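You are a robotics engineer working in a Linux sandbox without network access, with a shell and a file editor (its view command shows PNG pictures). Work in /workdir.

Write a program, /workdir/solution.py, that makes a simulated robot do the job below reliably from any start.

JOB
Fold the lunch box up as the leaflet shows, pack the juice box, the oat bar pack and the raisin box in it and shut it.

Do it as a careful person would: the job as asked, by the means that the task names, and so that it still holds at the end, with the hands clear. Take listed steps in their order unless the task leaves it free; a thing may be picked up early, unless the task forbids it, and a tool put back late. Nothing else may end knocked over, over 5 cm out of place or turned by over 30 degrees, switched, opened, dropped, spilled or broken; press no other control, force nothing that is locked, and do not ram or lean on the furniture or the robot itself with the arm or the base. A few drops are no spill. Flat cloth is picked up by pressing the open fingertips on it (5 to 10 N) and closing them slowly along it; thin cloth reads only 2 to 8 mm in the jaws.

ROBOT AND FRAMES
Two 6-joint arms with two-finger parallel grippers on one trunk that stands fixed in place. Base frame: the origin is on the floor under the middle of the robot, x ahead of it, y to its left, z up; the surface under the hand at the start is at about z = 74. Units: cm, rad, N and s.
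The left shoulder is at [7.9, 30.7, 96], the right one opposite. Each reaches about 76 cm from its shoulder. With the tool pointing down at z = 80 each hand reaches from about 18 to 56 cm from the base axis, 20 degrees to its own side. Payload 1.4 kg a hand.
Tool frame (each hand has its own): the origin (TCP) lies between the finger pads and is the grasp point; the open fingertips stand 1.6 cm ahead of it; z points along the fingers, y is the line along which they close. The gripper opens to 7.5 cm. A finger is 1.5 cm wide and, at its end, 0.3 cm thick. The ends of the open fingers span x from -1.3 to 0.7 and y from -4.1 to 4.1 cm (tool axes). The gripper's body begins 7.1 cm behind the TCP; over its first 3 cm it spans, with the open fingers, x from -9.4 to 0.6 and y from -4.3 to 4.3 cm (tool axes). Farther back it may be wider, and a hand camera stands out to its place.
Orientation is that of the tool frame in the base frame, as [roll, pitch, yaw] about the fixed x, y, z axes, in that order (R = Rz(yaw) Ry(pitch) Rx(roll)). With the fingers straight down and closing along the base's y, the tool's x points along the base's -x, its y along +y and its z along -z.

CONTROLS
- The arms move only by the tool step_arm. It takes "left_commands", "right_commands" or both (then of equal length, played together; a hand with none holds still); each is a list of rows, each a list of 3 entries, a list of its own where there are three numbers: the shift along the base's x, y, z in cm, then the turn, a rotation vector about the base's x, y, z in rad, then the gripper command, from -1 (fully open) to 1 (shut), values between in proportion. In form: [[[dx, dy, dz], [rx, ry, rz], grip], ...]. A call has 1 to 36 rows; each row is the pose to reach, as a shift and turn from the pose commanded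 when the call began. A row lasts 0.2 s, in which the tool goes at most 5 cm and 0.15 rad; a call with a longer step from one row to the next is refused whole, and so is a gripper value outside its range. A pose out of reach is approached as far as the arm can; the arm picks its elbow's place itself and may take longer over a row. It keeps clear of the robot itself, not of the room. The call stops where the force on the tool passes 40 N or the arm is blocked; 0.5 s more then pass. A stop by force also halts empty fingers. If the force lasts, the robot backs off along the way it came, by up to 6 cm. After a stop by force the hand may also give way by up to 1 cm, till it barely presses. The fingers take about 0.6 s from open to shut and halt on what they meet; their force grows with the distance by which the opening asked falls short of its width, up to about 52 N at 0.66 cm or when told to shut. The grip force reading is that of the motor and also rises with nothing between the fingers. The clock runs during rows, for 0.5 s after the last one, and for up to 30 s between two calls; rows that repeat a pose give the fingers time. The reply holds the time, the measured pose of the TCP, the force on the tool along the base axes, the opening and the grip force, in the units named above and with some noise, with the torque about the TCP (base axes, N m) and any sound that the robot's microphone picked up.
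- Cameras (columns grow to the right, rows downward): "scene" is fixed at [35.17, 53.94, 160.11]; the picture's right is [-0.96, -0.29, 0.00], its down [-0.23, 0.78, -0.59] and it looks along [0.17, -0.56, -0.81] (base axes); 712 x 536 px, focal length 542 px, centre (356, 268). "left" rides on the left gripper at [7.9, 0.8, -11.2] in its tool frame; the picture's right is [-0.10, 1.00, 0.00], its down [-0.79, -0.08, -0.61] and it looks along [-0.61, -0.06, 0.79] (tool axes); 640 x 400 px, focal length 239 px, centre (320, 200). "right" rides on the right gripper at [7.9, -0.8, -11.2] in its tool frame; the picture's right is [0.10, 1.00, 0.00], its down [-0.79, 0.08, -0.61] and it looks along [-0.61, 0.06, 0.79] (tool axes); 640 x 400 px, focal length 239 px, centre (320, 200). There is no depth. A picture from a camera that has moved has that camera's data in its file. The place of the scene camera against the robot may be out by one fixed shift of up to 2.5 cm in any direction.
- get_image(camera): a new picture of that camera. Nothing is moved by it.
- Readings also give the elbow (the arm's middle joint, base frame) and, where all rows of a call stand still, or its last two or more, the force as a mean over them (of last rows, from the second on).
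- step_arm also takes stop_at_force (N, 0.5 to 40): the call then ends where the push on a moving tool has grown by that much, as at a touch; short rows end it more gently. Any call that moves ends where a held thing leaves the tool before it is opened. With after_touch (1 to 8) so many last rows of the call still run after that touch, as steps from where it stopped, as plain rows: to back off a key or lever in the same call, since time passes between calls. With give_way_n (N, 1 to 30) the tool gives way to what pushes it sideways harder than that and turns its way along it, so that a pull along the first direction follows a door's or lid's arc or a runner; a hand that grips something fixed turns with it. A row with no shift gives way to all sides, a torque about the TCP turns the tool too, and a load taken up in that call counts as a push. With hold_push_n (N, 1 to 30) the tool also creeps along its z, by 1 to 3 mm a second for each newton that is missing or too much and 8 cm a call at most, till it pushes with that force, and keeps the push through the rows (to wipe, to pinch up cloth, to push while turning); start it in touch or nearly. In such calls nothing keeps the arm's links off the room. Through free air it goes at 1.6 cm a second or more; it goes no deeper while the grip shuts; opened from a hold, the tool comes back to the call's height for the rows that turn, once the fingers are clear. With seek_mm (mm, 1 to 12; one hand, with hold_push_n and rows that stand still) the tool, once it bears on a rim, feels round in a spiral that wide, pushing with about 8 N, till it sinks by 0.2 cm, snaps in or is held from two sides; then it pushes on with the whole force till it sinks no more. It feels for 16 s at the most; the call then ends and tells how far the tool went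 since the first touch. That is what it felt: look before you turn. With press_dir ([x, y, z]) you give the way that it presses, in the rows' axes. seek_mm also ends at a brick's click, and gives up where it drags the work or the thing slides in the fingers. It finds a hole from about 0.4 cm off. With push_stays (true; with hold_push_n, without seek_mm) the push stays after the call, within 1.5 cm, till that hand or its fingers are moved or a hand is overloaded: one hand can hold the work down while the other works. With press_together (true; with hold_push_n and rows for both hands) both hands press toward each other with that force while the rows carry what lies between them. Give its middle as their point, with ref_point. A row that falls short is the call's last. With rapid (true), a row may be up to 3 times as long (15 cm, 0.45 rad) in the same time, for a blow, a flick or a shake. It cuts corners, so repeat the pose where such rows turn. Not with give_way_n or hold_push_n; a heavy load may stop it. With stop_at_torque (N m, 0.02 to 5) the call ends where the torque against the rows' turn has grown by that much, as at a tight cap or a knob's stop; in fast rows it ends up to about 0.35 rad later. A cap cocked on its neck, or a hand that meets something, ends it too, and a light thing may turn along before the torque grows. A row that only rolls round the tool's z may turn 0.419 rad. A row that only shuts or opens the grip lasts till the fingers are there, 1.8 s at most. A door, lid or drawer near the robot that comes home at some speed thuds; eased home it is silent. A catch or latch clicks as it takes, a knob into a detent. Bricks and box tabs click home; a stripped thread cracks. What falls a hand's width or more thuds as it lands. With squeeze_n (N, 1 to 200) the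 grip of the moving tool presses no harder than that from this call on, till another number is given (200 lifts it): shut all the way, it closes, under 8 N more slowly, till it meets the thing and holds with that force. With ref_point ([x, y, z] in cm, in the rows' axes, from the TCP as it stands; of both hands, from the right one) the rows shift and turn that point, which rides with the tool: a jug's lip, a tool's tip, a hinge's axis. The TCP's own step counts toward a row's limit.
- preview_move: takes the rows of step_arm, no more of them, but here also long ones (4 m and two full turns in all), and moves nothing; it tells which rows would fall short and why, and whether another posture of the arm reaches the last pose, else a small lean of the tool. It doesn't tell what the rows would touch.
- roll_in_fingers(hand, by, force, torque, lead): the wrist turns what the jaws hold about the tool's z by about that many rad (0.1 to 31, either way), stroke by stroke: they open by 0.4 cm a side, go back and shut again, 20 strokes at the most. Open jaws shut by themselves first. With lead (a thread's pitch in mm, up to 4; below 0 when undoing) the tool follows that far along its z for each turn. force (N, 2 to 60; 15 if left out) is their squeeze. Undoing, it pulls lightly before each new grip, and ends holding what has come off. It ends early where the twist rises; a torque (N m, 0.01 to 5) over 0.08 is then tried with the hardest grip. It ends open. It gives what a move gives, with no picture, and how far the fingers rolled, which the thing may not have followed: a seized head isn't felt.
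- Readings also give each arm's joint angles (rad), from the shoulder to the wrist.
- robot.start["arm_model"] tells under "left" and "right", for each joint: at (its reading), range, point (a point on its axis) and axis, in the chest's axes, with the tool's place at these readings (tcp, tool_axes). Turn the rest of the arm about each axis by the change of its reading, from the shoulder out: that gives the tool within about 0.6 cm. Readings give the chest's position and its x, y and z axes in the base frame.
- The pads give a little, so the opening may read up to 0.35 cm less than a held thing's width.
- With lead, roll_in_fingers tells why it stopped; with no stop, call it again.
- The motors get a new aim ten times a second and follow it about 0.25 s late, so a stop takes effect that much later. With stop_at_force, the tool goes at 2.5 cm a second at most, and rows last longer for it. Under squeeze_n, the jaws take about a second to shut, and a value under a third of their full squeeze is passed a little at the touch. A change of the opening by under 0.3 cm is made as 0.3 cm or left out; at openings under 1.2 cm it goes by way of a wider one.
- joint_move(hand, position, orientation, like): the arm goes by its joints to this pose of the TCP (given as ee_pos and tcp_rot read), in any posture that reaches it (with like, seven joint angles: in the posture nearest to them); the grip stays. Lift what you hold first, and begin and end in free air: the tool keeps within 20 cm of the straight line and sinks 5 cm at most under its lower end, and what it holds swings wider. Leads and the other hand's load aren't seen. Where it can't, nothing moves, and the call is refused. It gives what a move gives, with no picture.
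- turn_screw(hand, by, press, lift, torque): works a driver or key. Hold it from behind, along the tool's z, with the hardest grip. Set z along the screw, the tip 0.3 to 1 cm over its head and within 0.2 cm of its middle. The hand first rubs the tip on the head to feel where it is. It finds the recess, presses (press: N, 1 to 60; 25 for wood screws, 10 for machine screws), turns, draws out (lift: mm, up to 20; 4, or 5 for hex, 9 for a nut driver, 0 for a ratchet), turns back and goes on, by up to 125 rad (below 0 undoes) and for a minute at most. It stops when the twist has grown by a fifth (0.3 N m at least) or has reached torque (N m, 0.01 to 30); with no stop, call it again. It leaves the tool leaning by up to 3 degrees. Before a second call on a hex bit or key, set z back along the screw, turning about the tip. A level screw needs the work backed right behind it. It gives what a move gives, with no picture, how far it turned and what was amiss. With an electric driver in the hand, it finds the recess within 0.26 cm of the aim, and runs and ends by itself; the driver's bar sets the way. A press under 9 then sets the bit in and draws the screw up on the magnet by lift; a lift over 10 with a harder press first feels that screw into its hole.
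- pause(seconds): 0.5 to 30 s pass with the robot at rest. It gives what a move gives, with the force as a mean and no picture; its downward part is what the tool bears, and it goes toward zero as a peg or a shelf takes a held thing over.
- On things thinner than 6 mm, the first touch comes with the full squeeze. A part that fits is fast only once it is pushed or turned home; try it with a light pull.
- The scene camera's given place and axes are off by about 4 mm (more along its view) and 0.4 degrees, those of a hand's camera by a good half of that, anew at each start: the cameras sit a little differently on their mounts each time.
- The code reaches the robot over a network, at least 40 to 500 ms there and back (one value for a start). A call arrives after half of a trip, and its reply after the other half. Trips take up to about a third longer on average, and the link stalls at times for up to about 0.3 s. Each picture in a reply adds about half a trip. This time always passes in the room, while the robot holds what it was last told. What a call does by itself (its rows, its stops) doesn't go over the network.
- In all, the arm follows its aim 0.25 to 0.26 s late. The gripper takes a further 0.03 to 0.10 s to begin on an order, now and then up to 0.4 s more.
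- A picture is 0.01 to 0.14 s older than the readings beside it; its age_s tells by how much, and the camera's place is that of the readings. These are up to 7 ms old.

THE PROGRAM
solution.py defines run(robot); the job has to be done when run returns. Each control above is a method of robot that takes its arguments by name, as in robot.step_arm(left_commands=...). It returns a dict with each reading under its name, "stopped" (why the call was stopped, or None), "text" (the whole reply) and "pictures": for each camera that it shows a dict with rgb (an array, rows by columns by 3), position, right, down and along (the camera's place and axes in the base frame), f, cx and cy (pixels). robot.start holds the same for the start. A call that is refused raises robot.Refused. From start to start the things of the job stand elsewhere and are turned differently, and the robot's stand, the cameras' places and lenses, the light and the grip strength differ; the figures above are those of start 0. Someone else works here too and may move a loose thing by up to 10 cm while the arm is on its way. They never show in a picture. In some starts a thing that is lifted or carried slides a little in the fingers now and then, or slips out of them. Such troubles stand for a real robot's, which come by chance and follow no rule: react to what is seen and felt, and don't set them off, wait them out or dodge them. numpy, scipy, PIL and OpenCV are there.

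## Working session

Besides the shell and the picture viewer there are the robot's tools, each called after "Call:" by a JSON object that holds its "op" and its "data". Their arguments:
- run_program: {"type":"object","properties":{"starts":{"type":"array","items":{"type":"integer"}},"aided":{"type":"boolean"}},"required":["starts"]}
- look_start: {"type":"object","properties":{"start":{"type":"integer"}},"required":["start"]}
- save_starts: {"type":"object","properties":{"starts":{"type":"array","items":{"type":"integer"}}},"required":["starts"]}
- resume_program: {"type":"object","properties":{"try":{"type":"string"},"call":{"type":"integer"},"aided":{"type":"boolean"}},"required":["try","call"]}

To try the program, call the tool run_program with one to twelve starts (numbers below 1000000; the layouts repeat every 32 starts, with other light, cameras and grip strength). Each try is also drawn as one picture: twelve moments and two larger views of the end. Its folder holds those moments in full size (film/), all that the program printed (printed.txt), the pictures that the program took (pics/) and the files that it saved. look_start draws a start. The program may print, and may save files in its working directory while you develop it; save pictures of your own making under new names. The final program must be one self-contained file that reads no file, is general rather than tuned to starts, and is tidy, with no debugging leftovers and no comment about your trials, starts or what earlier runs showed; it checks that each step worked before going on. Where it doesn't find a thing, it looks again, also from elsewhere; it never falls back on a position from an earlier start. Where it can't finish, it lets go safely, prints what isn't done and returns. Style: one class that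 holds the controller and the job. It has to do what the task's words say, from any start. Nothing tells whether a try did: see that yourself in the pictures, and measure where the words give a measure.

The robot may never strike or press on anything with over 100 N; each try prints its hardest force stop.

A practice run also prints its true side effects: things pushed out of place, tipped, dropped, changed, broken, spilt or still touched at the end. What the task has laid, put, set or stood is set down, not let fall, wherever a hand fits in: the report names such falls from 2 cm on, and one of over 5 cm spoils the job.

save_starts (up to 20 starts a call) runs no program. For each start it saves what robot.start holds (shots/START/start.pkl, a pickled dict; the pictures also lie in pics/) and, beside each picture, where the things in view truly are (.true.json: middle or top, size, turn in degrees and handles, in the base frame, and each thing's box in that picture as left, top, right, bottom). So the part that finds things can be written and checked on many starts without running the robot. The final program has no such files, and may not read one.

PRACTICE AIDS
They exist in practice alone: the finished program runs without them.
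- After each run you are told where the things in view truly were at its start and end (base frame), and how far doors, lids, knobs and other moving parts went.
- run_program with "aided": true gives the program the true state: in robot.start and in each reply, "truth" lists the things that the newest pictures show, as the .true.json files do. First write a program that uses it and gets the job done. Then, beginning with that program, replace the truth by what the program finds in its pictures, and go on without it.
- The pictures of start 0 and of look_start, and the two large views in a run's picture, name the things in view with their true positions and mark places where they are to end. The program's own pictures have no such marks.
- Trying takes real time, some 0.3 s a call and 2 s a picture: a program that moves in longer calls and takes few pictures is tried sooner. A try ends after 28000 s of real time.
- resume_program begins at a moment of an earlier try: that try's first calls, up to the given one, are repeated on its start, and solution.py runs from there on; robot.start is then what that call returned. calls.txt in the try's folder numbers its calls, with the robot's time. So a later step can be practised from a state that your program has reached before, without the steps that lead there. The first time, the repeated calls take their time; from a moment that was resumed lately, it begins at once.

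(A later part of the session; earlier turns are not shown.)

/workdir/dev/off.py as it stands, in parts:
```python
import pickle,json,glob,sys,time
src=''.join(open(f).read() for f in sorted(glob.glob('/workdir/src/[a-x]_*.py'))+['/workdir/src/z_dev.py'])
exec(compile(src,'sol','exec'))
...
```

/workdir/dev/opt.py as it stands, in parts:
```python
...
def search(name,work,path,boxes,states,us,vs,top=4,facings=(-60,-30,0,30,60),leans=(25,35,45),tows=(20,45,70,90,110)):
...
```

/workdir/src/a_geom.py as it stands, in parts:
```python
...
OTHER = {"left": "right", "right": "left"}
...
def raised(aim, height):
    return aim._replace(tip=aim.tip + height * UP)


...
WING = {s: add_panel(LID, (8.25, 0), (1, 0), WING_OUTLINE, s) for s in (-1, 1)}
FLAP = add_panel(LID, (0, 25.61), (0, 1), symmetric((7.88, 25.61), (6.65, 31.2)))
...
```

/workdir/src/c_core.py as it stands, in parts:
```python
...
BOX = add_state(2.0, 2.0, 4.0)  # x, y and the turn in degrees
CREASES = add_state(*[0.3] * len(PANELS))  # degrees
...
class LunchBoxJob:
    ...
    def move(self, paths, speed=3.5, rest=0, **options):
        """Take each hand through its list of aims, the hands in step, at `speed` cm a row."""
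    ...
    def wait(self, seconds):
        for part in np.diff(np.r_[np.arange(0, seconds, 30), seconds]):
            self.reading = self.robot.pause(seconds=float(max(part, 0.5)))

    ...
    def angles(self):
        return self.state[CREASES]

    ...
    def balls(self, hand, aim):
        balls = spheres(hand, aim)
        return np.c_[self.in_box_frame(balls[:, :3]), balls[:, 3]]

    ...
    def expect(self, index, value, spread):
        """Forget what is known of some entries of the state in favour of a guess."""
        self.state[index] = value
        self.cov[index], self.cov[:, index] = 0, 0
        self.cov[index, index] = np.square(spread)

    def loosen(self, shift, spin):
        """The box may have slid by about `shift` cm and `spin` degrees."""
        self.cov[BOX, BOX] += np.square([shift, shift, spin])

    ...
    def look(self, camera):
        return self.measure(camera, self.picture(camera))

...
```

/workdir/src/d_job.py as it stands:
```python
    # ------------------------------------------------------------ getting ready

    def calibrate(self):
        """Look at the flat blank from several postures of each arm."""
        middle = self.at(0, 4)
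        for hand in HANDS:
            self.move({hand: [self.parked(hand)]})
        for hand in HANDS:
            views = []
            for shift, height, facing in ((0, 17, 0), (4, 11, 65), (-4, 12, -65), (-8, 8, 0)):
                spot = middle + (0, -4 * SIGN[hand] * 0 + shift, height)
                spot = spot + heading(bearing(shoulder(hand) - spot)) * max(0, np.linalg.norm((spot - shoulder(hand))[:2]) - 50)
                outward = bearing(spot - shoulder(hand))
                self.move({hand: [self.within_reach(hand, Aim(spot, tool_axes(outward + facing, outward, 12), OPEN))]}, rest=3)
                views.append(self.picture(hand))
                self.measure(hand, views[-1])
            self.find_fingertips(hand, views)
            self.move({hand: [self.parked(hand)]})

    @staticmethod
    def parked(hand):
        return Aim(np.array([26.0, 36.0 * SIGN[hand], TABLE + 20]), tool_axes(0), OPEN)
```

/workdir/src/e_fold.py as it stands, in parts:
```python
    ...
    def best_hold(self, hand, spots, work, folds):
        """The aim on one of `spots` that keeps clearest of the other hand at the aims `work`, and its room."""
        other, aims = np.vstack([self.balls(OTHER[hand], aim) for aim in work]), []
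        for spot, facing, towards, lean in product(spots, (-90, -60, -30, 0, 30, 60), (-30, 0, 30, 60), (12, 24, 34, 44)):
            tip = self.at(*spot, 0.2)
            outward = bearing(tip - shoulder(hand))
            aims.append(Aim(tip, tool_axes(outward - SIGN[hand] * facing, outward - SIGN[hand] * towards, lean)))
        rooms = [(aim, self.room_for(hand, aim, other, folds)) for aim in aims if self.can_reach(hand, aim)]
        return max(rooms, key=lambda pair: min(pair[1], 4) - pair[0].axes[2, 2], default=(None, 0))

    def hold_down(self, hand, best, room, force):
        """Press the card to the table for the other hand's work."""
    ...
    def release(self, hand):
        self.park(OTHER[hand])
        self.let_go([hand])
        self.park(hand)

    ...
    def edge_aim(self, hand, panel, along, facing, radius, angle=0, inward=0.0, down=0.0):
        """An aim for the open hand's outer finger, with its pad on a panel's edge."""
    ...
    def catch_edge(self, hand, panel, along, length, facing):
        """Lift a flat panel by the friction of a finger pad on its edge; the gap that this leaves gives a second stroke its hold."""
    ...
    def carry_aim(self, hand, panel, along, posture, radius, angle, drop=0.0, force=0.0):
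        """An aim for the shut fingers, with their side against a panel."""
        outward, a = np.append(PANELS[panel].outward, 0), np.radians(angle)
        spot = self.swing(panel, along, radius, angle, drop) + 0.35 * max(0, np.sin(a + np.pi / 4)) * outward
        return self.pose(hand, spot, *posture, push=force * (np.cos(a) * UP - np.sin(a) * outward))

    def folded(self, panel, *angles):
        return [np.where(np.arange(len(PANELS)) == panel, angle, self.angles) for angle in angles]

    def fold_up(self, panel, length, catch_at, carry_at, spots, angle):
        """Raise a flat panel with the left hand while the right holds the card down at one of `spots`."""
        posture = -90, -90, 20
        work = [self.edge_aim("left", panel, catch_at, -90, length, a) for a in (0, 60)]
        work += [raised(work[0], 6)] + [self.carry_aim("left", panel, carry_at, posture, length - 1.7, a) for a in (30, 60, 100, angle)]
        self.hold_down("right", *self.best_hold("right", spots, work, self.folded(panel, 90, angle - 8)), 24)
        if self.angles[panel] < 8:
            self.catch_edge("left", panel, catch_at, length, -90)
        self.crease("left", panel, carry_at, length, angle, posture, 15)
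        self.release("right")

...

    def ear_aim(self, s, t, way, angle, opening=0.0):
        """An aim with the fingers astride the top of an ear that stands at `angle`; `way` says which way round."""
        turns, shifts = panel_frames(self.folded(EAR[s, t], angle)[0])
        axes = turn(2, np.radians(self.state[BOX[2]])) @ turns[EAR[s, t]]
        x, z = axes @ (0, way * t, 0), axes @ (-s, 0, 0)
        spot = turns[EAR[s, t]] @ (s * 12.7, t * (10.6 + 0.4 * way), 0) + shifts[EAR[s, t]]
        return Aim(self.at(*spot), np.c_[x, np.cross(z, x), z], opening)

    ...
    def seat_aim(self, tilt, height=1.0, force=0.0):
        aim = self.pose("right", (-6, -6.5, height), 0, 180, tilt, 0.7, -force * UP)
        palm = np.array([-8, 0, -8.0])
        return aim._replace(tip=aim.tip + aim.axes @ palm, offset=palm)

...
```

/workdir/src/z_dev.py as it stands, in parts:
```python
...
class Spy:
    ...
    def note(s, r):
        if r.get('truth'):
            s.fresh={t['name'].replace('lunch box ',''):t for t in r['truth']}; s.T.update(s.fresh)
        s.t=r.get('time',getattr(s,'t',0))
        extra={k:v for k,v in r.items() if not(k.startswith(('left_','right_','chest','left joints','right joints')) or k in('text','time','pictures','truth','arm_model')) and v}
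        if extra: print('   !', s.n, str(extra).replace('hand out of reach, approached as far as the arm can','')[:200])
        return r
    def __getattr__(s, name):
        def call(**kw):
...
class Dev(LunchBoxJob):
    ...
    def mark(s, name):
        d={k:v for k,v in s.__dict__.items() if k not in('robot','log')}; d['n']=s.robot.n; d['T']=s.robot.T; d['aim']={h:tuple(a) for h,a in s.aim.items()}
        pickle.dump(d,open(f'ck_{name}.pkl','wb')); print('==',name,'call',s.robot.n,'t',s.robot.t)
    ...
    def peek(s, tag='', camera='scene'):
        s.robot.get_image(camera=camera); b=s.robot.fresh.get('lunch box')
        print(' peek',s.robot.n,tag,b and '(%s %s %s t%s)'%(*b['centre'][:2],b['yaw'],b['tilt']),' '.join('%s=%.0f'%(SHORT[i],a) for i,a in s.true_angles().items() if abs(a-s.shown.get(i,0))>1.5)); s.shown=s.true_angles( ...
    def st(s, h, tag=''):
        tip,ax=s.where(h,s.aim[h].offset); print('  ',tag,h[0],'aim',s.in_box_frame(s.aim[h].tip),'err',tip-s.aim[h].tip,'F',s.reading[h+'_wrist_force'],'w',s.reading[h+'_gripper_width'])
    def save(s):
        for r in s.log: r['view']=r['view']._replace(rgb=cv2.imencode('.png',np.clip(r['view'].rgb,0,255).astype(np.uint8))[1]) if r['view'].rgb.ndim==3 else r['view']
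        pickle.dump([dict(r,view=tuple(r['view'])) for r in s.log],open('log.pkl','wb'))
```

View /workdir/dev/v.png

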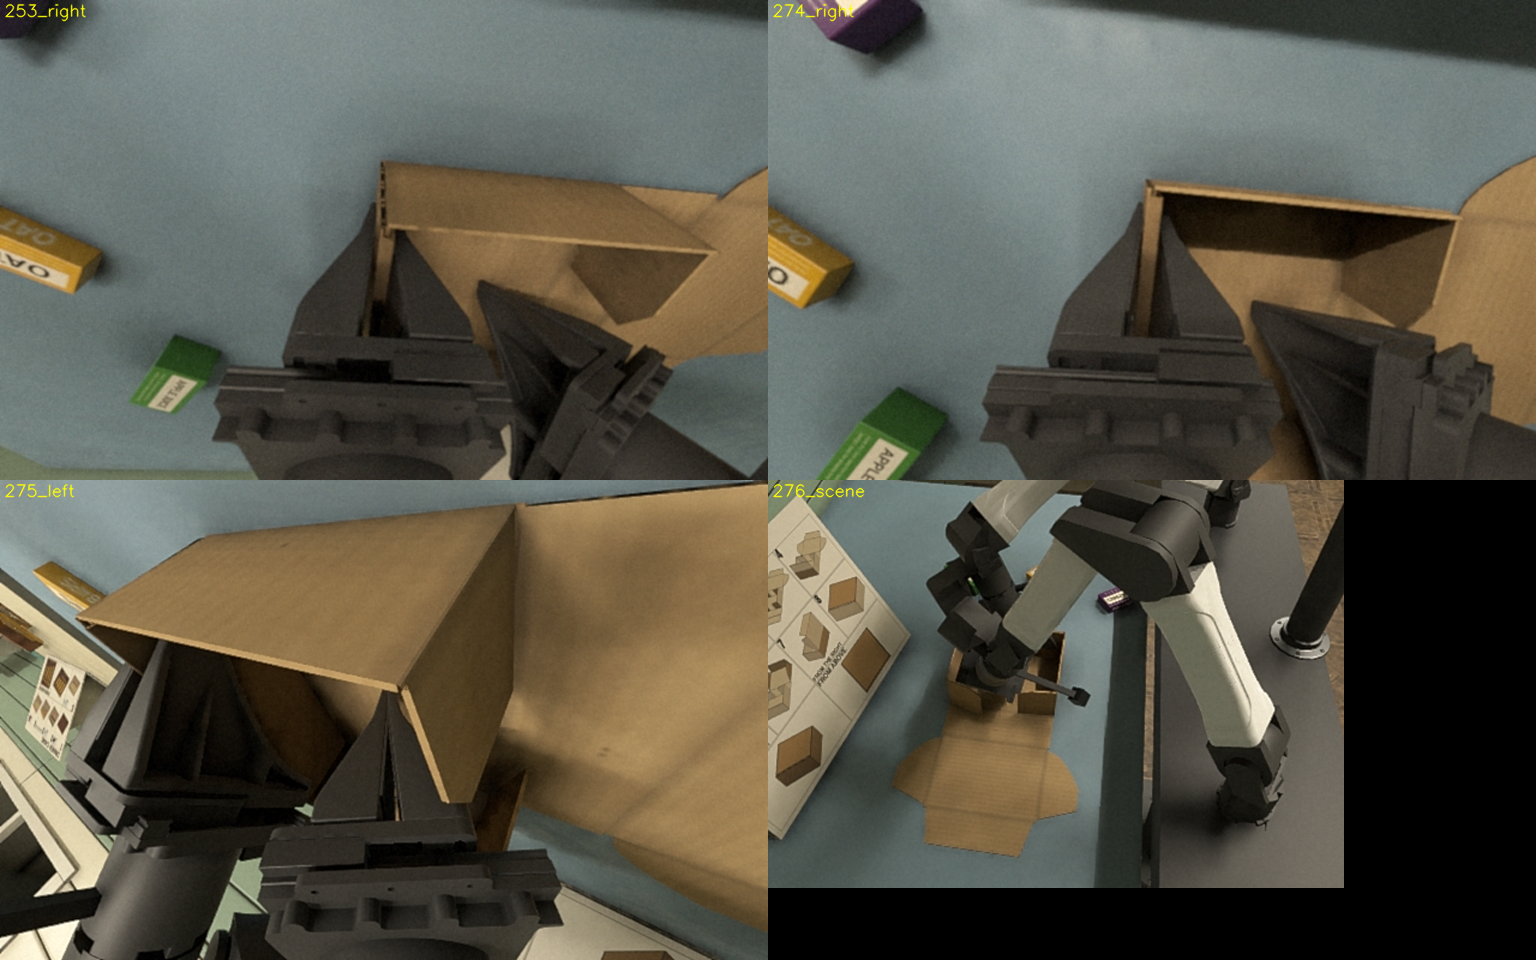

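```bash
cd /workdir; ls shots/22 shots/22/pics; python3 -c "
import json
d=json.load(open('shots/22/pics/000_scene.true.json'))
for t in (d if isinstance(d,list) else d.get('things',d)): print(t)
" | cut -c1-420; tail -5 runs/063_start22/calls.txt | cut -c1-300
```

```text
shots/22:
pics
start.pkl

shots/22/pics:
000_left.json
000_left.png
000_left.true.json
000_right.json
000_right.png
000_right.true.json
000_scene.json
000_scene.png
000_scene.true.json
{'name': 'lunch box', 'centre': [38.9, 14.1, 74.1], 'size': [17.2, 13.4, 0.2], 'yaw': 13.0, 'tilt': 0, 'foot_top_z': [74.0, 74.2], 'box': [303, 272, 397, 334]}
{'name': 'juice box', 'centre': [52.2, -18.5, 75.5], 'size': [8.5, 4.2, 3.0], 'yaw': -35.0, 'tilt': 0, 'foot_top_z': [74.0, 77.0], 'box': [296, 164, 331, 198]}
{'name': 'lunch box inside', 'top': [38.9, 14.2, 74.2], 'size': [14.6, 10.1], 'yaw': 13.0}
{'name': 'oat bar pack', 'centre': [36.4, -24.3, 74.9], 'size': [10.5, 3.2, 1.8], 'yaw': -127.0, 'tilt': 0, 'foot_top_z': [74.0, 75.8], 'box': [387, 163, 405, 172]}
{'name': 'raisin box', 'centre': [22.9, -16.9, 75.0], 'size': [6.0, 4.0, 2.0], 'yaw': 37.0, 'tilt': 0, 'foot_top_z': [74.0, 76.0], 'box': [424, 187, 456, 212]}
{'name': 'lunch box left side', 'centre': [27.5, 11.4, 74.1], 'moves': 'turns', 'axis': [-0.22, 0.97, 0.0], 'pivot': [30.5, 12.1, 74.1], 'now': -0.0, 'shut_open': [90.0, 0.0], 'box': [389, 271, 429, 327]}
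{'name': 'lunch box left front ear', 'centre': [29.6, 2.3, 74.1], 'handles': [[31.3, 0.3, 74.1]], 'moves': 'turns', 'axis': [-0.97, -0.22, 0.0], 'pivot': [28.9, 5.1, 74.1], 'now': -0.0, 'shut_open': [90.0, 0.0], 'box': [387, 250, 418, 273]}
{'name': 'lunch box left back ear', 'centre': [25.4, 20.6, 74.1], 'handles': [[26.1, 23.1, 74.1]], 'moves': 'turns', 'axis': [0.97, 0.22, 0.0], 'pivot': [26.0, 17.7, 74.1], 'now': 0.0, 'shut_open': [90.0, 0.0], 'box': [397, 325, 432, 355]}
{'name': 'lunch box front wall', 'centre': [41.1, 4.5, 74.1], 'moves': 'turns', 'axis': [-0.97, -0.22, 0.0], 'pivot': [40.4, 7.5, 74.1], 'now': -0.0, 'shut_open': [90.0, 0.0], 'box': [303, 249, 389, 277]}
{'name': 'lunch box back wall', 'centre': [36.7, 23.6, 74.1], 'moves': 'turns', 'axis': [0.97, 0.22, 0.0], 'pivot': [37.4, 20.6, 74.1], 'now': -0.0, 'shut_open': [90.0, 0.0], 'box': [303, 328, 401, 364]}
{'name': 'lunch box wall top', 'centre': [41.9, 1.2, 74.1], 'moves': 'turns', 'axis': [-0.97, -0.22, 0.0], 'pivot': [41.8, 1.5, 74.1], 'now': -0.0, 'shut_open': [90.0, 0.0], 'box': [304, 248, 384, 254]}
{'name': 'lunch box inner wall', 'centre': [42.6, -2.0, 74.1], 'handles': [[43.1, -4.2, 74.1]], 'moves': 'turns', 'axis': [-0.97, -0.22, 0.0], 'pivot': [41.9, 1.0, 74.1], 'now': -0.0, 'shut_open': [90.0, 0.0], 'box': [304, 228, 384, 252]}
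{'name': 'lunch box right side', 'centre': [50.3, 16.7, 74.1], 'moves': 'turns', 'axis': [0.22, -0.97, 0.0], 'pivot': [47.3, 16.0, 74.1], 'now': -0.0, 'shut_open': [90.0, 0.0], 'box': [270, 278, 303, 334]}
{'name': 'lunch box left lid wing', 'centre': [24.2, 30.8, 74.1], 'handles': [[21.5, 31.9, 74.1]], 'moves': 'turns', 'axis': [-0.22, 0.97, 0.0], 'pivot': [26.5, 31.0, 74.1], 'now': 0.0, 'shut_open': [90.0, 0.0], 'box': [399, 360, 439, 424]}
{'name': 'lunch box lid', 'centre': [34.6, 32.8, 74.1], 'moves': 'turns', 'axis': [0.97, 0.22, 0.0], 'pivot': [36.0, 26.6, 74.1], 'now': 0.0, 'shut_open': [90.0, 0.0], 'box': [305, 358, 409, 434]}
{'name': 'lunch box right front ear', 'centre': [52.4, 7.5, 74.1], 'handles': [[52.5, 5.2, 74.1]], 'moves': 'turns', 'axis': [-0.97, -0.22, 0.0], 'pivot': [51.8, 10.4, 74.1], 'now': -0.0, 'shut_open': [90.0, 0.0], 'box': [273, 256, 302, 280]}
228 527.1 s get_image
229 527.4 s get_image
230 527.7 s get_image
231 531.2 s step_arm
232 531.4 s get_image
```

```bash
cd /workdir; ls runs/062_start22/pics | grep png | tr '\n' ' '; cat runs/062_start22/printed.txt | tail -70
```

```text
204_left.png 212_right.png 217_right.png 222_right.png 225_right.png 229_right.png 232_right.png 234_right.png 236_right.png 239_right.png 241_right.png 244_right.png 250_right.png 252_right.png  look 163 l 226/250 box [38.7  5.1  0.1] (38.5 5.2 0.0 t0) 
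== slid call 164 t 442.5
   pin (array([0. , 1.5, 0.2]), np.float64(2.01), -1, -66, 34)
    l aim [0.  1.5 0.2] err [-0.4  0.1 -0.2] F [-0.4, -1.0, 20.2] w 0.0
 look 170 r 108/159 box [38.5  5.   0. ] (38.6 5.1 0.0 t0) S-=89
   stroke 9.5 5.1
    r aim [  0.  -18.3   4.6] err [0.9 5.1 0. ] F [-0.1, -0.6, -1.0] w 7.51
 peek 174  (38.6 5.2 0.0 t0) S-=89 Eb-=87
   stroke 7 1.2
    r aim [ -0.  -16.7   7.1] err [ 0.   1.2 -0.2] F [4.3, 0.0, -0.9] w 7.51
 peek 179  (38.6 5.2 0.0 t0) F=15 R=16 I=34
 look 182 r 136/179 box [38.5  5.   0.1] (38.6 5.2 0.0 t0) F=1 R=2 I=13
== caught call 182 t 480.5
    r aim [-6.  -6.5  7.8] err [-0.1  0.3  0.3] F [0.7, -2.1, -1.5] w 6.05
 peek 185 up (38.6 5.2 0.0 t0) Ef-=89 Ef+=89 F=87 R=9 I=21
   push [0.1 1.2 0.1]
    r aim [-6.  -4.4  8.9] err [-0.  -0.2 -0.4] F [-0.8, -1.3, -0.6] w 6.93
 peek 188  (38.6 5.2 0.0 t0) Ef-=91 Ef+=91 F=90 R=14 I=28
   push [ 0.1  1.3 -0.5]
    r aim [-6.  -3.4  7.7] err [-0.  -0.1  0.1] F [-2.7, -2.5, 1.6] w 6.95
 peek 190  (38.6 5.2 0.0 t0) Ef-=95 R=28 I=36
   push [ 0.2  0.9 -0.7]
    r aim [-6.  -2.9  6.5] err [0.1 0.2 0.4] F [-1.0, -3.1, 2.2] w 6.19
 peek 192  (38.6 5.2 0.0 t0) Ef+=95 R=46 I=38
   push [-0.1 -0.2 -1.7]
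    r aim [-6.  -2.9  5.2] err [0.1 0.1 0.4] F [-0.1, 0.0, 3.0] w 5.51
 peek 195  (38.6 5.2 0.0 t0) Ef-=91 R=41 I=64
   push [-0.2 -0.8 -1.9]
    r aim [-6.  -3.3  4.2] err [0.1 0.2 0.3] F [0.0, -0.4, 2.4] w 4.52
 peek 197  (38.6 5.2 0.0 t0) Ef+=90 R=38 I=86
   push [-0.5 -1.8 -2.5]
    r aim [-6.  -4.   3.3] err [0.1 0.1 0.2] F [-0.7, -0.1, 2.9] w 3.44
 peek 200  (38.6 5.2 0.0 t0) I=103
   ! 201 {'stopped': 'stopped in row 1 (right hand): the held thing left the tool; the commanded pose is now the measured one', 'stopped in row 1 (right hand)': 'the held thing left the tool; the commanded pos
   ! 202 {'stopped': 'stopped in row 1 (right hand): the held thing left the tool; the commanded pose is now the measured one', 'stopped in row 1 (right hand)': 'the held thing left the tool; the commanded pos
   push [ 0.1  0.4 -1. ]
    r aim [-6.  -4.9  2.7] err [ 0.1 -0.1 -0.5] F [-0.8, 0.8, 0.1] w 2.23
 peek 206  (38.9 4.7 0.0 t0) S+=88 Eb+=72 I=122
   ! 207 {'stopped': 'stopped in row 5 (right hand): the held thing left the tool; the commanded pose is now the measured one', 'stopped in row 5 (right hand)': 'the held thing left the tool; the commanded pos
    r aim [-6.  -6.2  1.8] err [0. 0. 0.] F [0.1, 0.4, -0.8] w 0.61
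 peek 208 pinch (39.0 5.2 -1.0 t0) R=54 I=125
== pinched call 208 t 510.5
```

```bash
cd /workdir; ./mont 62 2 1.2 212 225 229 234 239 250
```

```text
(no output)
```

View /workdir/dev/v.png

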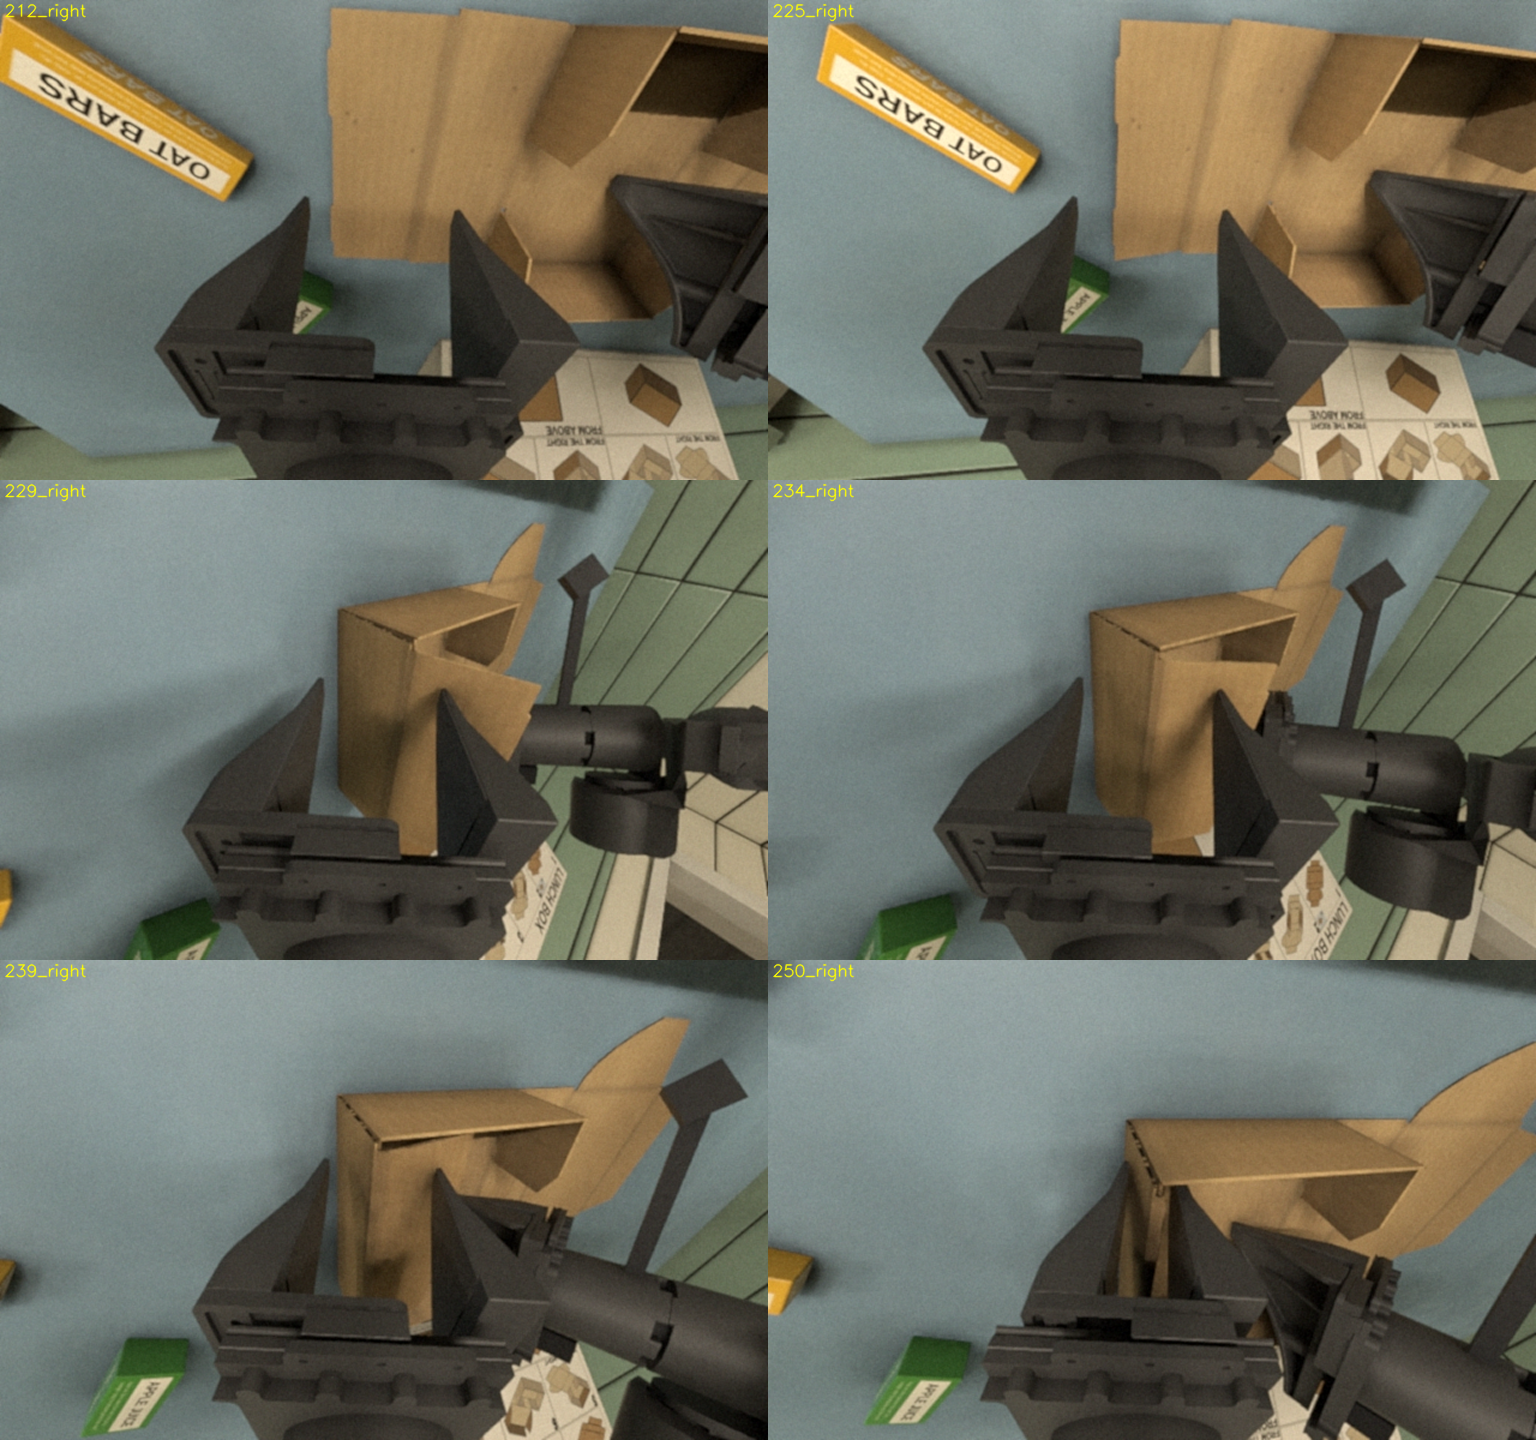

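```bash
cd /workdir; cat > dev/f4.py <<'E'
def run(robot):
    j=Dev(robot,'/workdir/runs/062_start22/ck_pinched.pkl'); j.use_truth=True; j.edge=19; h='right'
    try:
        j.expect(BOX,(38.9,5.1,-.5),(.2,.2,.5))
        def A(t,hh=1,F=0): return j.seat_aim(t,hh,F)._replace(opening=0)
        j.move({h:[A(0,.8)]},speed=1,rest=6,squeeze_n=4); j.st(h); j.peek('sq',h)
        for t in (14,22):
            j.move({h:[A(t,.8)]},speed=1,rest=1); j.st(h); j.peek(t,h)
        for F in (5,10,15,20):
            j.move({h:[A(22,.8,F)]},speed=1,rest=1); j.st(h); j.peek(F,h)
        j.move({h:[A(22,.8)._replace(opening=2),A(22,9)._replace(opening=2)]},speed=1.5,rest=1); j.peek('',h)
    finally: j.save()
E
./mk f4
```

```text
(no output)
```

Call:
{"op": "resume_program", "data": {"try": "062_start22", "call": 208, "aided": true}}

```text
start 22: the program ran to its end; ended at 527 s after 16 calls; force stops 0; side effects: none; picture: runs/064_start22/film.png
truly, at the start (base frame, cm): lunch box middle [38.9, 14.1, 74.1], turned 13.0 degrees; juice box middle [52.2, -18.5, 75.5], turned -35.0 degrees; lunch box inside top [38.9, 14.2, 74.2], turned 13.0 degrees; oat bar pack middle [36.4, -24.3, 74.9], turned -127.0 degrees; raisin box middle [22.9, -16.9, 75.0], turned 37.0 degrees; lunch box left side middle [27.5, 11.4, 74.1], turned to -0.0 degrees (shut 90.0, open 0.0); lunch box left front ear middle [29.6, 2.3, 74.1], turned to -0.0 degrees (shut 90.0, open 0.0); lunch box left back ear middle [25.4, 20.6, 74.1], turned to 0.0 degrees (shut 90.0, open 0.0); lunch box front wall middle [41.1, 4.5, 74.1], turned to -0.0 degrees (shut 90.0, open 0.0); lunch box back wall middle [36.7, 23.6, 74.1], turned to -0.0 degrees (shut 90.0, open 0.0); lunch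 box wall top middle [41.9, 1.2, 74.1], turned to -0.0 degrees (shut 90.0, open 0.0); lunch box inner wall middle [42.6, -2.0, 74.1], turned to -0.0 degrees (shut 90.0, open 0.0); lunch box right side middle [50.3, 16.7, 74.1], turned to -0.0 degrees (shut 90.0, open 0.0); lunch box left lid wing middle [24.2, 30.8, 74.1], turned to 0.0 degrees (shut 90.0, open 0.0); lunch box lid middle [34.6, 32.8, 74.1], turned to 0.0 degrees (shut 90.0, open 0.0); lunch box right front ear middle [52.4, 7.5, 74.1], turned to -0.0 degrees (shut 90.0, open 0.0)
truly, at the end (base frame, cm): lunch box middle [39.6, 5.5, 74.1], turned 0.0 degrees; juice box middle [52.2, -18.5, 75.5], turned -35.0 degrees; lunch box inside top [39.6, 5.6, 74.2], turned 0.0 degrees; oat bar pack middle [36.4, -24.3, 74.9], turned -127.0 degrees; raisin box middle [22.9, -16.9, 75.0], turned 37.0 degrees; lunch box left front ear middle [33.9, -1.0, 77.2], turned to 89.6 degrees (shut 90.0, open 0.0); lunch box left back ear middle [33.8, 12.2, 77.2], turned to 86.1 degrees (shut 90.0, open 0.0); lunch box wall top middle [39.6, -1.0, 80.3], turned to 88.7 degrees (shut 90.0, open 0.0); lunch box inner wall middle [39.6, -0.7, 77.3], turned to 90.6 degrees (shut 90.0, open 0.0); lunch box left side middle [30.9, 5.5, 77.2], turned to 89.2 degrees (shut 90.0, open 0.0); lunch box front wall middle [39.6, -1.2, 77.2], turned to 89.6 degrees (shut 90.0, open 0.0); lunch box back wall middle [39.5, 15.3, 74.1], turned to -0.1 degrees (shut 90.0, open 0.0); lunch box right back ear middle [45.4, 12.9, 77.2], turned to 72.4 degrees (shut 90.0, open 0.0); lunch box right side middle [48.2, 5.6, 77.2], turned to 89.2 degrees (shut 90.0, open 0.0); lunch box right front ear middle [45.3, -0.9, 77.2], turned to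 89.6 degrees (shut 90.0, open 0.0); lunch box lid middle [39.5, 24.8, 74.1], turned to 0.1 degrees (shut 90.0, open 0.0)
truly, parts that move: lunch box left side turns from 90 (shut) to 0 (open) degrees: -0 at the start, -0 to 89.2 on the way, 89.2 at the end; lunch box left front ear turns from 90 (shut) to 0 (open) degrees: -0 at the start, -0 to 90 on the way, 89.6 at the end; lunch box left back ear turns from 90 (shut) to 0 (open) degrees: 0 at the start, 0 to 86.2 on the way, 86.1 at the end; lunch box front wall turns from 90 (shut) to 0 (open) degrees: -0 at the start, -0 to 90.4 on the way, 89.6 at the end; lunch box back wall turns from 90 (shut) to 0 (open) degrees: -0 at the start, -0.5 to 0.8 on the way, -0.1 at the end; lunch box wall top turns from 90 (shut) to 0 (open) degrees: -0 at the start, -0 to 88.7 on the way, 88.7 at the end; lunch box inner wall turns from 90 (shut) to 0 (open) degrees: -0 at the start, -0 to 125 on the way, 90.6 at the end; lunch box right side turns from 90 (shut) to 0 (open) degrees: -0 at the start, -0 to 89.2 on the way, 89.2 at the end
    r aim [ 2.  -6.5  8.8] err [-0.   0.1  0.8] F [-1.2, -1.1, 4.2] w 0.61
 peek 210 sq (39.0 5.2 0.0 t0) 
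    r aim [ 3.7 -6.5  6.6] err [-0.1  0.1  0.8] F [1.4, 1.3, 1.5] w 0.61
 peek 212 14 (39.0 5.2 0.0 t0) 
    r aim [ 4.4 -6.5  5.2] err [ 0.2 -0.   2. ] F [-3.2, -1.5, 6.6] w 0.61
 peek 214 22 (39.3 5.0 1.0 t3) 
    r aim [ 4.4 -6.5  5.2] err [ 0.3 -0.   1.9] F [-3.9, -2.5, 11.2] w 0.61
 peek 216 5 (39.3 5.0 1.0 t3) 
    r aim [ 4.4 -6.5  5.2] err [ 0.3 -0.   1.8] F [-2.7, -0.6, 15.2] w 0.63
 peek 218 10 (39.4 5.0 1.0 t3) R=63 I=117
    r aim [ 4.4 -6.5  5.2] err [0.3 0.1 1.7] F [-4.3, -1.1, 20.2] w 0.63
 peek 220 15 (39.5 5.1 1.0 t2) R=71 I=109
    r aim [ 4.4 -6.5  5.2] err [0.2 0.1 1.5] F [-5.5, -1.3, 24.5] w 0.65
 peek 222 20 (39.5 5.2 0.0 t2) R=88 I=92
 peek 224  (39.6 5.5 0.0 t0)
```

```bash
cd /workdir
python3 - <<'E'
import re
p='src/z_dev.py'; s=open(p).read()
s=s.replace("        return r\n    def __getattr__","        for line in r.get('text','').split('\\n'):\n            if re.search('click|thud|sound|heard',line): print('   ~', s.n, line[:160])\n        return r\n    def __getattr__")
open(p,'w').write(s)
p='src/e_fold.py'; s=open(p).read()
a=s.index('    def fold_up('); b=s.index('    def ear_aim(')
s=s[:a]+'''    def fold_up(self, panel, length, catch_at, carry_at, facing, spots, angle, wait):
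        """Raise a flat panel with the left hand while the right holds the card down at one of `spots`."""
        posture = facing, facing, 20
        work = [self.edge_aim("left", panel, catch_at, facing, length, a) for a in (0, 60)]
        work += [raised(work[0], 6)] + [self.carry_aim("left", panel, carry_at, posture, length - 1.7, a) for a in (30, 60, 100, angle)]
        self.hold_down("right", *self.best_hold("right", spots, work, self.folded(panel, 90, angle - 8)), 24)
        if self.angles[panel] < 8:
            self.catch_edge("left", panel, catch_at, length, facing)
        self.crease("left", panel, carry_at, length, angle, posture, wait)
        self.release("right")

    def crease(self, hand, panel, along, length, angle, posture, wait):
        """Carry a panel that stands off the table `angle` degrees round its hinge and let it spring back."""
        aim, start = partial(self.carry_aim, hand, panel, along, posture), self.angles[panel]

        def carrying(angle):
            return aim(length - 0.7, angle, 1.1, 1.5) if angle < 80 else aim(length - 1.7, angle, 0, 2.2)

        outside = aim(length + 1, start, 1.3)
        self.move({hand: [raised(outside, 5)._replace(opening=self.aim[hand].opening), raised(outside, 5), outside]})
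        arc = [carrying(a) for a in np.linspace(start, angle, int((angle - start) / 10))]
        self.move({hand: arc + [aim(length - 1.7, angle, 0, 5)]}, speed=0.7)
        self.wait(wait)
        self.st(hand); self.peek('held', hand)
        rest = 0.53 * angle
        back = [aim(length - 1.7, a) for a in np.linspace(angle, rest - 12, 5)]
        clear = aim(length + 1, rest - 25)
        self.move({hand: back + [clear, raised(clear, 5)]}, speed=1.5, rest=2)
        self.expect(CREASES[panel], rest, 8)
        self.loosen(0.3, 1)
        self.look(hand)

'''+s[b:]
open(p,'w').write(s)
E
cat > dev/f4.py <<'E'
def run(robot):
    j=Dev(robot,'/workdir/runs/062_start22/ck_pinched.pkl'); j.use_truth=True; j.edge=19; h='right'
    try:
        j.expect(BOX,(38.9,5.1,-.5),(.2,.2,.5))
        def A(t,hh=1,F=0): return j.seat_aim(t,hh,F)._replace(opening=0)
        j.move({h:[A(0,.8)]},speed=1,rest=6,squeeze_n=4)
        j.move({h:[A(14,.8),A(22,.8),A(22,.8,24)]},speed=1,rest=3); j.st(h); j.peek('',h)
        print(j.reading.keys())
        j.move({h:[A(22,.8)._replace(opening=2),A(22,9)._replace(opening=2)]},speed=1.5,rest=1,squeeze_n=200); j.loosen(.5,1); j.look(h)
        j.release('left'); j.look('scene'); j.mark('front')
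        j.fold_up(WING[1],5.52,21.4,21.4,-90,list(product((-5,-3,-1),(14.5,16,18))),172,1); j.mark('w1')
        j.fold_up(WING[-1],5.52,21.4,21.4,-90,list(product((5,3,1),(14.5,16,18))),172,1); j.mark('w2')
        j.fold_up(FLAP,5.59,0,0,0,list(product((-3,0,3),(14,16))),178,15); j.mark('flap')
        j.look('scene')
    finally: j.save()
E
./mk f4
```

```text
(no output)
```

Call:
{"op": "resume_program", "data": {"try": "062_start22", "call": 208, "aided": true}}

```text
start 22: the program crashed; ended at 541 s after 11 calls; force stops 0; side effects: none; picture: runs/065_start22/film.png
truly, at the start (base frame, cm): lunch box middle [38.9, 14.1, 74.1], turned 13.0 degrees; juice box middle [52.2, -18.5, 75.5], turned -35.0 degrees; lunch box inside top [38.9, 14.2, 74.2], turned 13.0 degrees; oat bar pack middle [36.4, -24.3, 74.9], turned -127.0 degrees; raisin box middle [22.9, -16.9, 75.0], turned 37.0 degrees; lunch box left side middle [27.5, 11.4, 74.1], turned to -0.0 degrees (shut 90.0, open 0.0); lunch box left front ear middle [29.6, 2.3, 74.1], turned to -0.0 degrees (shut 90.0, open 0.0); lunch box left back ear middle [25.4, 20.6, 74.1], turned to 0.0 degrees (shut 90.0, open 0.0); lunch box front wall middle [41.1, 4.5, 74.1], turned to -0.0 degrees (shut 90.0, open 0.0); lunch box back wall middle [36.7, 23.6, 74.1], turned to -0.0 degrees (shut 90.0, open 0.0); lunch box wall top middle [41.9, 1.2, 74.1], turned to -0.0 degrees (shut 90.0, open 0.0); lunch box inner wall middle [42.6, -2.0, 74.1], turned to -0.0 degrees (shut 90.0, open 0.0); lunch box right side middle [50.3, 16.7, 74.1], turned to -0.0 degrees (shut 90.0, open 0.0); lunch box left lid wing middle [24.2, 30.8, 74.1], turned to 0.0 degrees (shut 90.0, open 0.0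); lunch box lid middle [34.6, 32.8, 74.1], turned to 0.0 degrees (shut 90.0, open 0.0); lunch box right front ear middle [52.4, 7.5, 74.1], turned to -0.0 degrees (shut 90.0, open 0.0)
truly, at the end (base frame, cm): lunch box middle [39.5, 5.6, 74.1], turned 0.0 degrees; lunch box inside top [39.5, 5.7, 74.2], turned 0.0 degrees; oat bar pack middle [36.4, -24.3, 74.9], turned -127.0 degrees; lunch box left back ear middle [33.8, 12.2, 77.2], turned to 86.1 degrees (shut 90.0, open 0.0); lunch box back wall middle [39.5, 15.4, 74.1], turned to -0.1 degrees (shut 90.0, open 0.0); lunch box left lid wing middle [28.9, 25.2, 74.1], turned to 0.2 degrees (shut 90.0, open 0.0); lunch box lid middle [39.5, 24.8, 74.1], turned to 0.1 degrees (shut 90.0, open 0.0); lunch box left side middle [30.8, 5.6, 77.2], turned to 89.3 degrees (shut 90.0, open 0.0); lunch box right back ear middle [45.3, 12.9, 77.2], turned to 72.4 degrees (shut 90.0, open 0.0); lunch box left front ear middle [33.8, -0.9, 77.2], turned to 89.6 degrees (shut 90.0, open 0.0); lunch box wall top middle [39.5, -0.9, 80.3], turned to 90.3 degrees (shut 90.0, open 0.0); lunch box right side middle [48.1, 5.6, 77.2], turned to 89.3 degrees (shut 90.0, open 0.0); lunch box lid flap middle [39.5, 33.9, 74.1], turned to 0.0 degrees (shut 90.0, open 0.0); lunch box inner wall middle [39.5, -0.7, 77.2], turned to 89.1 degrees (shut 90.0, open 0.0); lunch box front wall middle [39.5, -1.2, 77.2], turned to 89.6 degrees (shut 90.0, open 0.0); lunch box right lid wing middle [50.1, 25.2, 74.1], turned to 0.9 degrees (shut 90.0, open 0.0)
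truly, parts that move: lunch box left side turns from 90 (shut) to 0 (open) degrees: -0 at the start, -0 to 89.3 on the way, 89.3 at the end; lunch box left front ear turns from 90 (shut) to 0 (open) degrees: -0 at the start, -0 to 90 on the way, 89.6 at the end; lunch box left back ear turns from 90 (shut) to 0 (open) degrees: 0 at the start, 0 to 86.2 on the way, 86.1 at the end; lunch box front wall turns from 90 (shut) to 0 (open) degrees: -0 at the start, -0 to 90.4 on the way, 89.6 at the end; lunch box back wall turns from 90 (shut) to 0 (open) degrees: -0 at the start, -0.6 to -0 on the way, -0.1 at the end; lunch box wall top turns from 90 (shut) to 0 (open) degrees: -0 at the start, -0 to 91.1 on the way, 90.3 at the end; lunch box inner wall turns from 90 (shut) to 0 (open) degrees: -0 at the start, -0 to 125 on the way, 89.1 at the end; lunch box right side turns from 90 (shut) to 0 (open) degrees: -0 at the start, -0 to 89.3 on the way, 89.3 at the end
   ! 210 {'heard': 'click, click'}
   ~ 210 heard: click, click
    r aim [ 4.4 -6.5  5.2] err [-0.  -0.   1.1] F [-5.7, -1.8, 28.6] w 0.65
 peek 211  (39.6 5.2 0.0 t0) R=91 I=89
dict_keys(['stopped', 'text', 'time', 'left_ee_pos', 'left_tcp_rot', 'left_wrist_force', 'left_mean force', 'left_wrist_torque', 'left_gripper_width', 'left_grasp_force', 'left_joint angles', 'left_elbow', 'right_ee_pos', 'right_tcp_rot', 'right_wrist_force', 'right_mean force', 'right_wrist_torque', 'right_gripper_width', 'right_grasp_force', 'right_joint angles', 'right_elbow', "right joints allow a turn about the tool's z of", 'chest position', 'chest axes', 'heard', 'truth', 'pictures'])
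 look 213 r 139/161 box [39.5  5.4  0.1] (39.5 5.6 0.0 t0) S+=89 Ef-=90 Ef+=90 Eb+=72 F=90 R=90 I=89
 look 217 s 90/113 box [39.4  5.4  0.3] (39.5 5.6 0.0 t0) 
== front call 217 t 532.0
   pin (array([-5. , 14.5,  0.2]), np.float64(4.08), 120, 30, 24)
   ! 219 {'right ': 'row 21 (row 21: the arm would meet the other arm; short by 1.9 cm and 0.07 rad)'}
Traceback (most recent call last):
  File "solution.py", line 1092, in run
    j.fold_up(WING[1],5.52,21.4,21.4,-90,list(product((-5,-3,-1),(14.5,16,18))),172,1); j.mark('w1')
    ~~~~~~~~~^^^^^^^^^^^^^^^^^^^^^^^^^^^^^^^^^^^^^^^^^^^^^^^^^^^^^^^^^^^^^^^^^^^^^^^^^
  File "solution.py", line 903, in fold_up
    self.hold_down("right", *self.best_hold("right", spots, work, self.folded(panel, 90, angle - 8)), 24)
    ~~~~~~~~~~~~~~^^^^^^^^^^^^^^^^^^^^^^^^^^^^^^^^^^^^^^^^^^^^^^^^^^^^^^^^^^^^^^^^^^^^^^^^^^^^^^^^^^^^^^^
  File "solution.py", line 780, in hold_down
    self.press({hand: best}, force)
    ~~~~~~~~~~^^^^^^^^^^^^^^^^^^^^^
  File "solution.py", line 754, in press
    self.move({hand: self.route(hand, raised(aim, 1.5), height) for hand, aim in aims.items()})
    ~~~~~~~~~^^^^^^^^^^^^^^^^^^^^^^^^^^^^^^^^^^^^^^^^^^^^^^^^^^^^^^^^^^^^^^^^^^^^^^^^^^^^^^^^^^
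  File "solution.py", line 523, in move
    rows = rows[self.send(rows[:36], options) :]
                ~~~~~~~~~^^^^^^^^^^^^^^^^^^^^
  File "solution.py", line 554, in send
    raise Failed(trouble)
<run_path>.Failed: right hand out of reach, approached as far as the arm can
```

```bash
cd /workdir; sed -i 's/26.0, 36.0 \* SIGN/26.0, 42.0 * SIGN/' src/d_job.py
python3 - <<'E'
p='src/e_fold.py'; s=open(p).read()
s=s.replace("np.vstack([self.balls(OTHER[hand], aim) for aim in work]), []","np.vstack([self.balls(OTHER[hand], aim) for aim in work + [self.parked(OTHER[hand])]]), []")
open(p,'w').write(s)
E
cat > dev/f4.py <<'E'
def run(robot):
    j=Dev(robot,'/workdir/runs/065_start22/ck_front.pkl'); j.use_truth=True; j.edge=19; h='right'
    try:
        j.fold_up(WING[1],5.52,21.4,21.4,-90,list(product((-5,-3,-1),(14.5,16,18))),172,1); j.mark('w1')
        j.fold_up(WING[-1],5.52,21.4,21.4,-90,list(product((5,3,1),(14.5,16,18))),172,1); j.mark('w2')
        j.fold_up(FLAP,5.59,0,0,0,list(product((-3,0,3),(14,16))),178,15); j.mark('flap')
        j.look('scene')
    except Failed as e: print('FAILED',e)
    finally: j.save()
E
./mk f4
```

```text
(no output)
```

Call:
{"op": "resume_program", "data": {"try": "065_start22", "call": 217, "aided": true}}

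```text
start 22: the program ran to its end; ended at 547 s after 5 calls; force stops 0; side effects: lunch box lid is still touched; picture: runs/066_start22/film.png
truly, at the start (base frame, cm): lunch box middle [38.9, 14.1, 74.1], turned 13.0 degrees; juice box middle [52.2, -18.5, 75.5], turned -35.0 degrees; lunch box inside top [38.9, 14.2, 74.2], turned 13.0 degrees; oat bar pack middle [36.4, -24.3, 74.9], turned -127.0 degrees; raisin box middle [22.9, -16.9, 75.0], turned 37.0 degrees; lunch box left side middle [27.5, 11.4, 74.1], turned to -0.0 degrees (shut 90.0, open 0.0); lunch box left front ear middle [29.6, 2.3, 74.1], turned to -0.0 degrees (shut 90.0, open 0.0); lunch box left back ear middle [25.4, 20.6, 74.1], turned to 0.0 degrees (shut 90.0, open 0.0); lunch box front wall middle [41.1, 4.5, 74.1], turned to -0.0 degrees (shut 90.0, open 0.0); lunch box back wall middle [36.7, 23.6, 74.1], turned to -0.0 degrees (shut 90.0, open 0.0); lunch box wall top middle [41.9, 1.2, 74.1], turned to -0.0 degrees (shut 90.0, open 0.0); lunch box inner wall middle [42.6, -2.0, 74.1], turned to -0.0 degrees (shut 90.0, open 0.0); lunch box right side middle [50.3, 16.7, 74.1], turned to -0.0 degrees (shut 90.0, open 0.0); lunch box left lid wing middle [24.2, 30.8, 74.1], turned to 0.0 degrees (shut 90.0, open 0.0); lunch box lid middle [34.6, 32.8, 74.1], turned to 0.0 degrees (shut 90.0, open 0.0); lunch box right front ear middle [52.4, 7.5, 74.1], turned to -0.0 degrees (shut 90.0, open 0.0)
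truly, at the end (base frame, cm): lunch box middle [39.5, 5.6, 74.1], turned 0.0 degrees; juice box middle [52.2, -18.5, 75.5], turned -35.0 degrees; lunch box inside top [39.5, 5.7, 74.2], turned 0.0 degrees; oat bar pack middle [36.4, -24.3, 74.9], turned -127.0 degrees; lunch box back wall middle [39.5, 15.4, 74.1], turned to -0.1 degrees (shut 90.0, open 0.0); lunch box left back ear middle [33.8, 12.3, 77.2], turned to 86.1 degrees (shut 90.0, open 0.0); lunch box left lid wing middle [28.9, 25.2, 74.1], turned to 0.4 degrees (shut 90.0, open 0.0); lunch box lid middle [39.5, 24.8, 74.1], turned to 0.1 degrees (shut 90.0, open 0.0); lunch box right back ear middle [45.3, 12.9, 77.2], turned to 72.4 degrees (shut 90.0, open 0.0); lunch box left side middle [30.8, 5.6, 77.2], turned to 89.3 degrees (shut 90.0, open 0.0); lunch box lid flap middle [39.5, 33.9, 74.1], turned to 0.0 degrees (shut 90.0, open 0.0); lunch box right lid wing middle [50.1, 25.2, 74.1], turned to 0.9 degrees (shut 90.0, open 0.0); lunch box right side middle [48.1, 5.6, 77.2], turned to 89.3 degrees (shut 90.0, open 0.0); lunch box left front ear middle [33.8, -0.9, 77.2], turned to 89.6 degrees (shut 90.0, open 0.0); lunch box inner wall middle [39.5, -0.6, 77.2], turned to 89.1 degrees (shut 90.0, open 0.0); lunch box front wall middle [39.5, -1.2, 77.2], turned to 89.6 degrees (shut 90.0, open 0.0)
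truly, parts that move: lunch box left side turns from 90 (shut) to 0 (open) degrees: -0 at the start, -0 to 89.3 on the way, 89.3 at the end; lunch box left front ear turns from 90 (shut) to 0 (open) degrees: -0 at the start, -0 to 90 on the way, 89.6 at the end; lunch box left back ear turns from 90 (shut) to 0 (open) degrees: 0 at the start, 0 to 86.2 on the way, 86.1 at the end; lunch box front wall turns from 90 (shut) to 0 (open) degrees: -0 at the start, -0 to 90.4 on the way, 89.6 at the end; lunch box back wall turns from 90 (shut) to 0 (open) degrees: -0 at the start, -0.6 to -0 on the way, -0.1 at the end; lunch box wall top turns from 90 (shut) to 0 (open) degrees: -0 at the start, -0 to 91.1 on the way, 90.3 at the end; lunch box inner wall turns from 90 (shut) to 0 (open) degrees: -0 at the start, -0 to 125 on the way, 89.1 at the end; lunch box right side turns from 90 (shut) to 0 (open) degrees: -0 at the start, -0 to 89.3 on the way, 89.3 at the end
   pin (array([-5. , 14.5,  0.2]), np.float64(4.08), 120, 30, 24)
    r aim [-5.  14.5  0.2] err [-0.3 -0.2 -0.3] F [-1.3, -3.0, 18.2] w 0.0
   ! 222 {'left ': 'row 10 (row 10: joint 4 at its end (1 is at the shoulder); short by 2.1 cm and 0.122 rad)'}
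FAILED left hand out of reach, approached as far as the arm can
```

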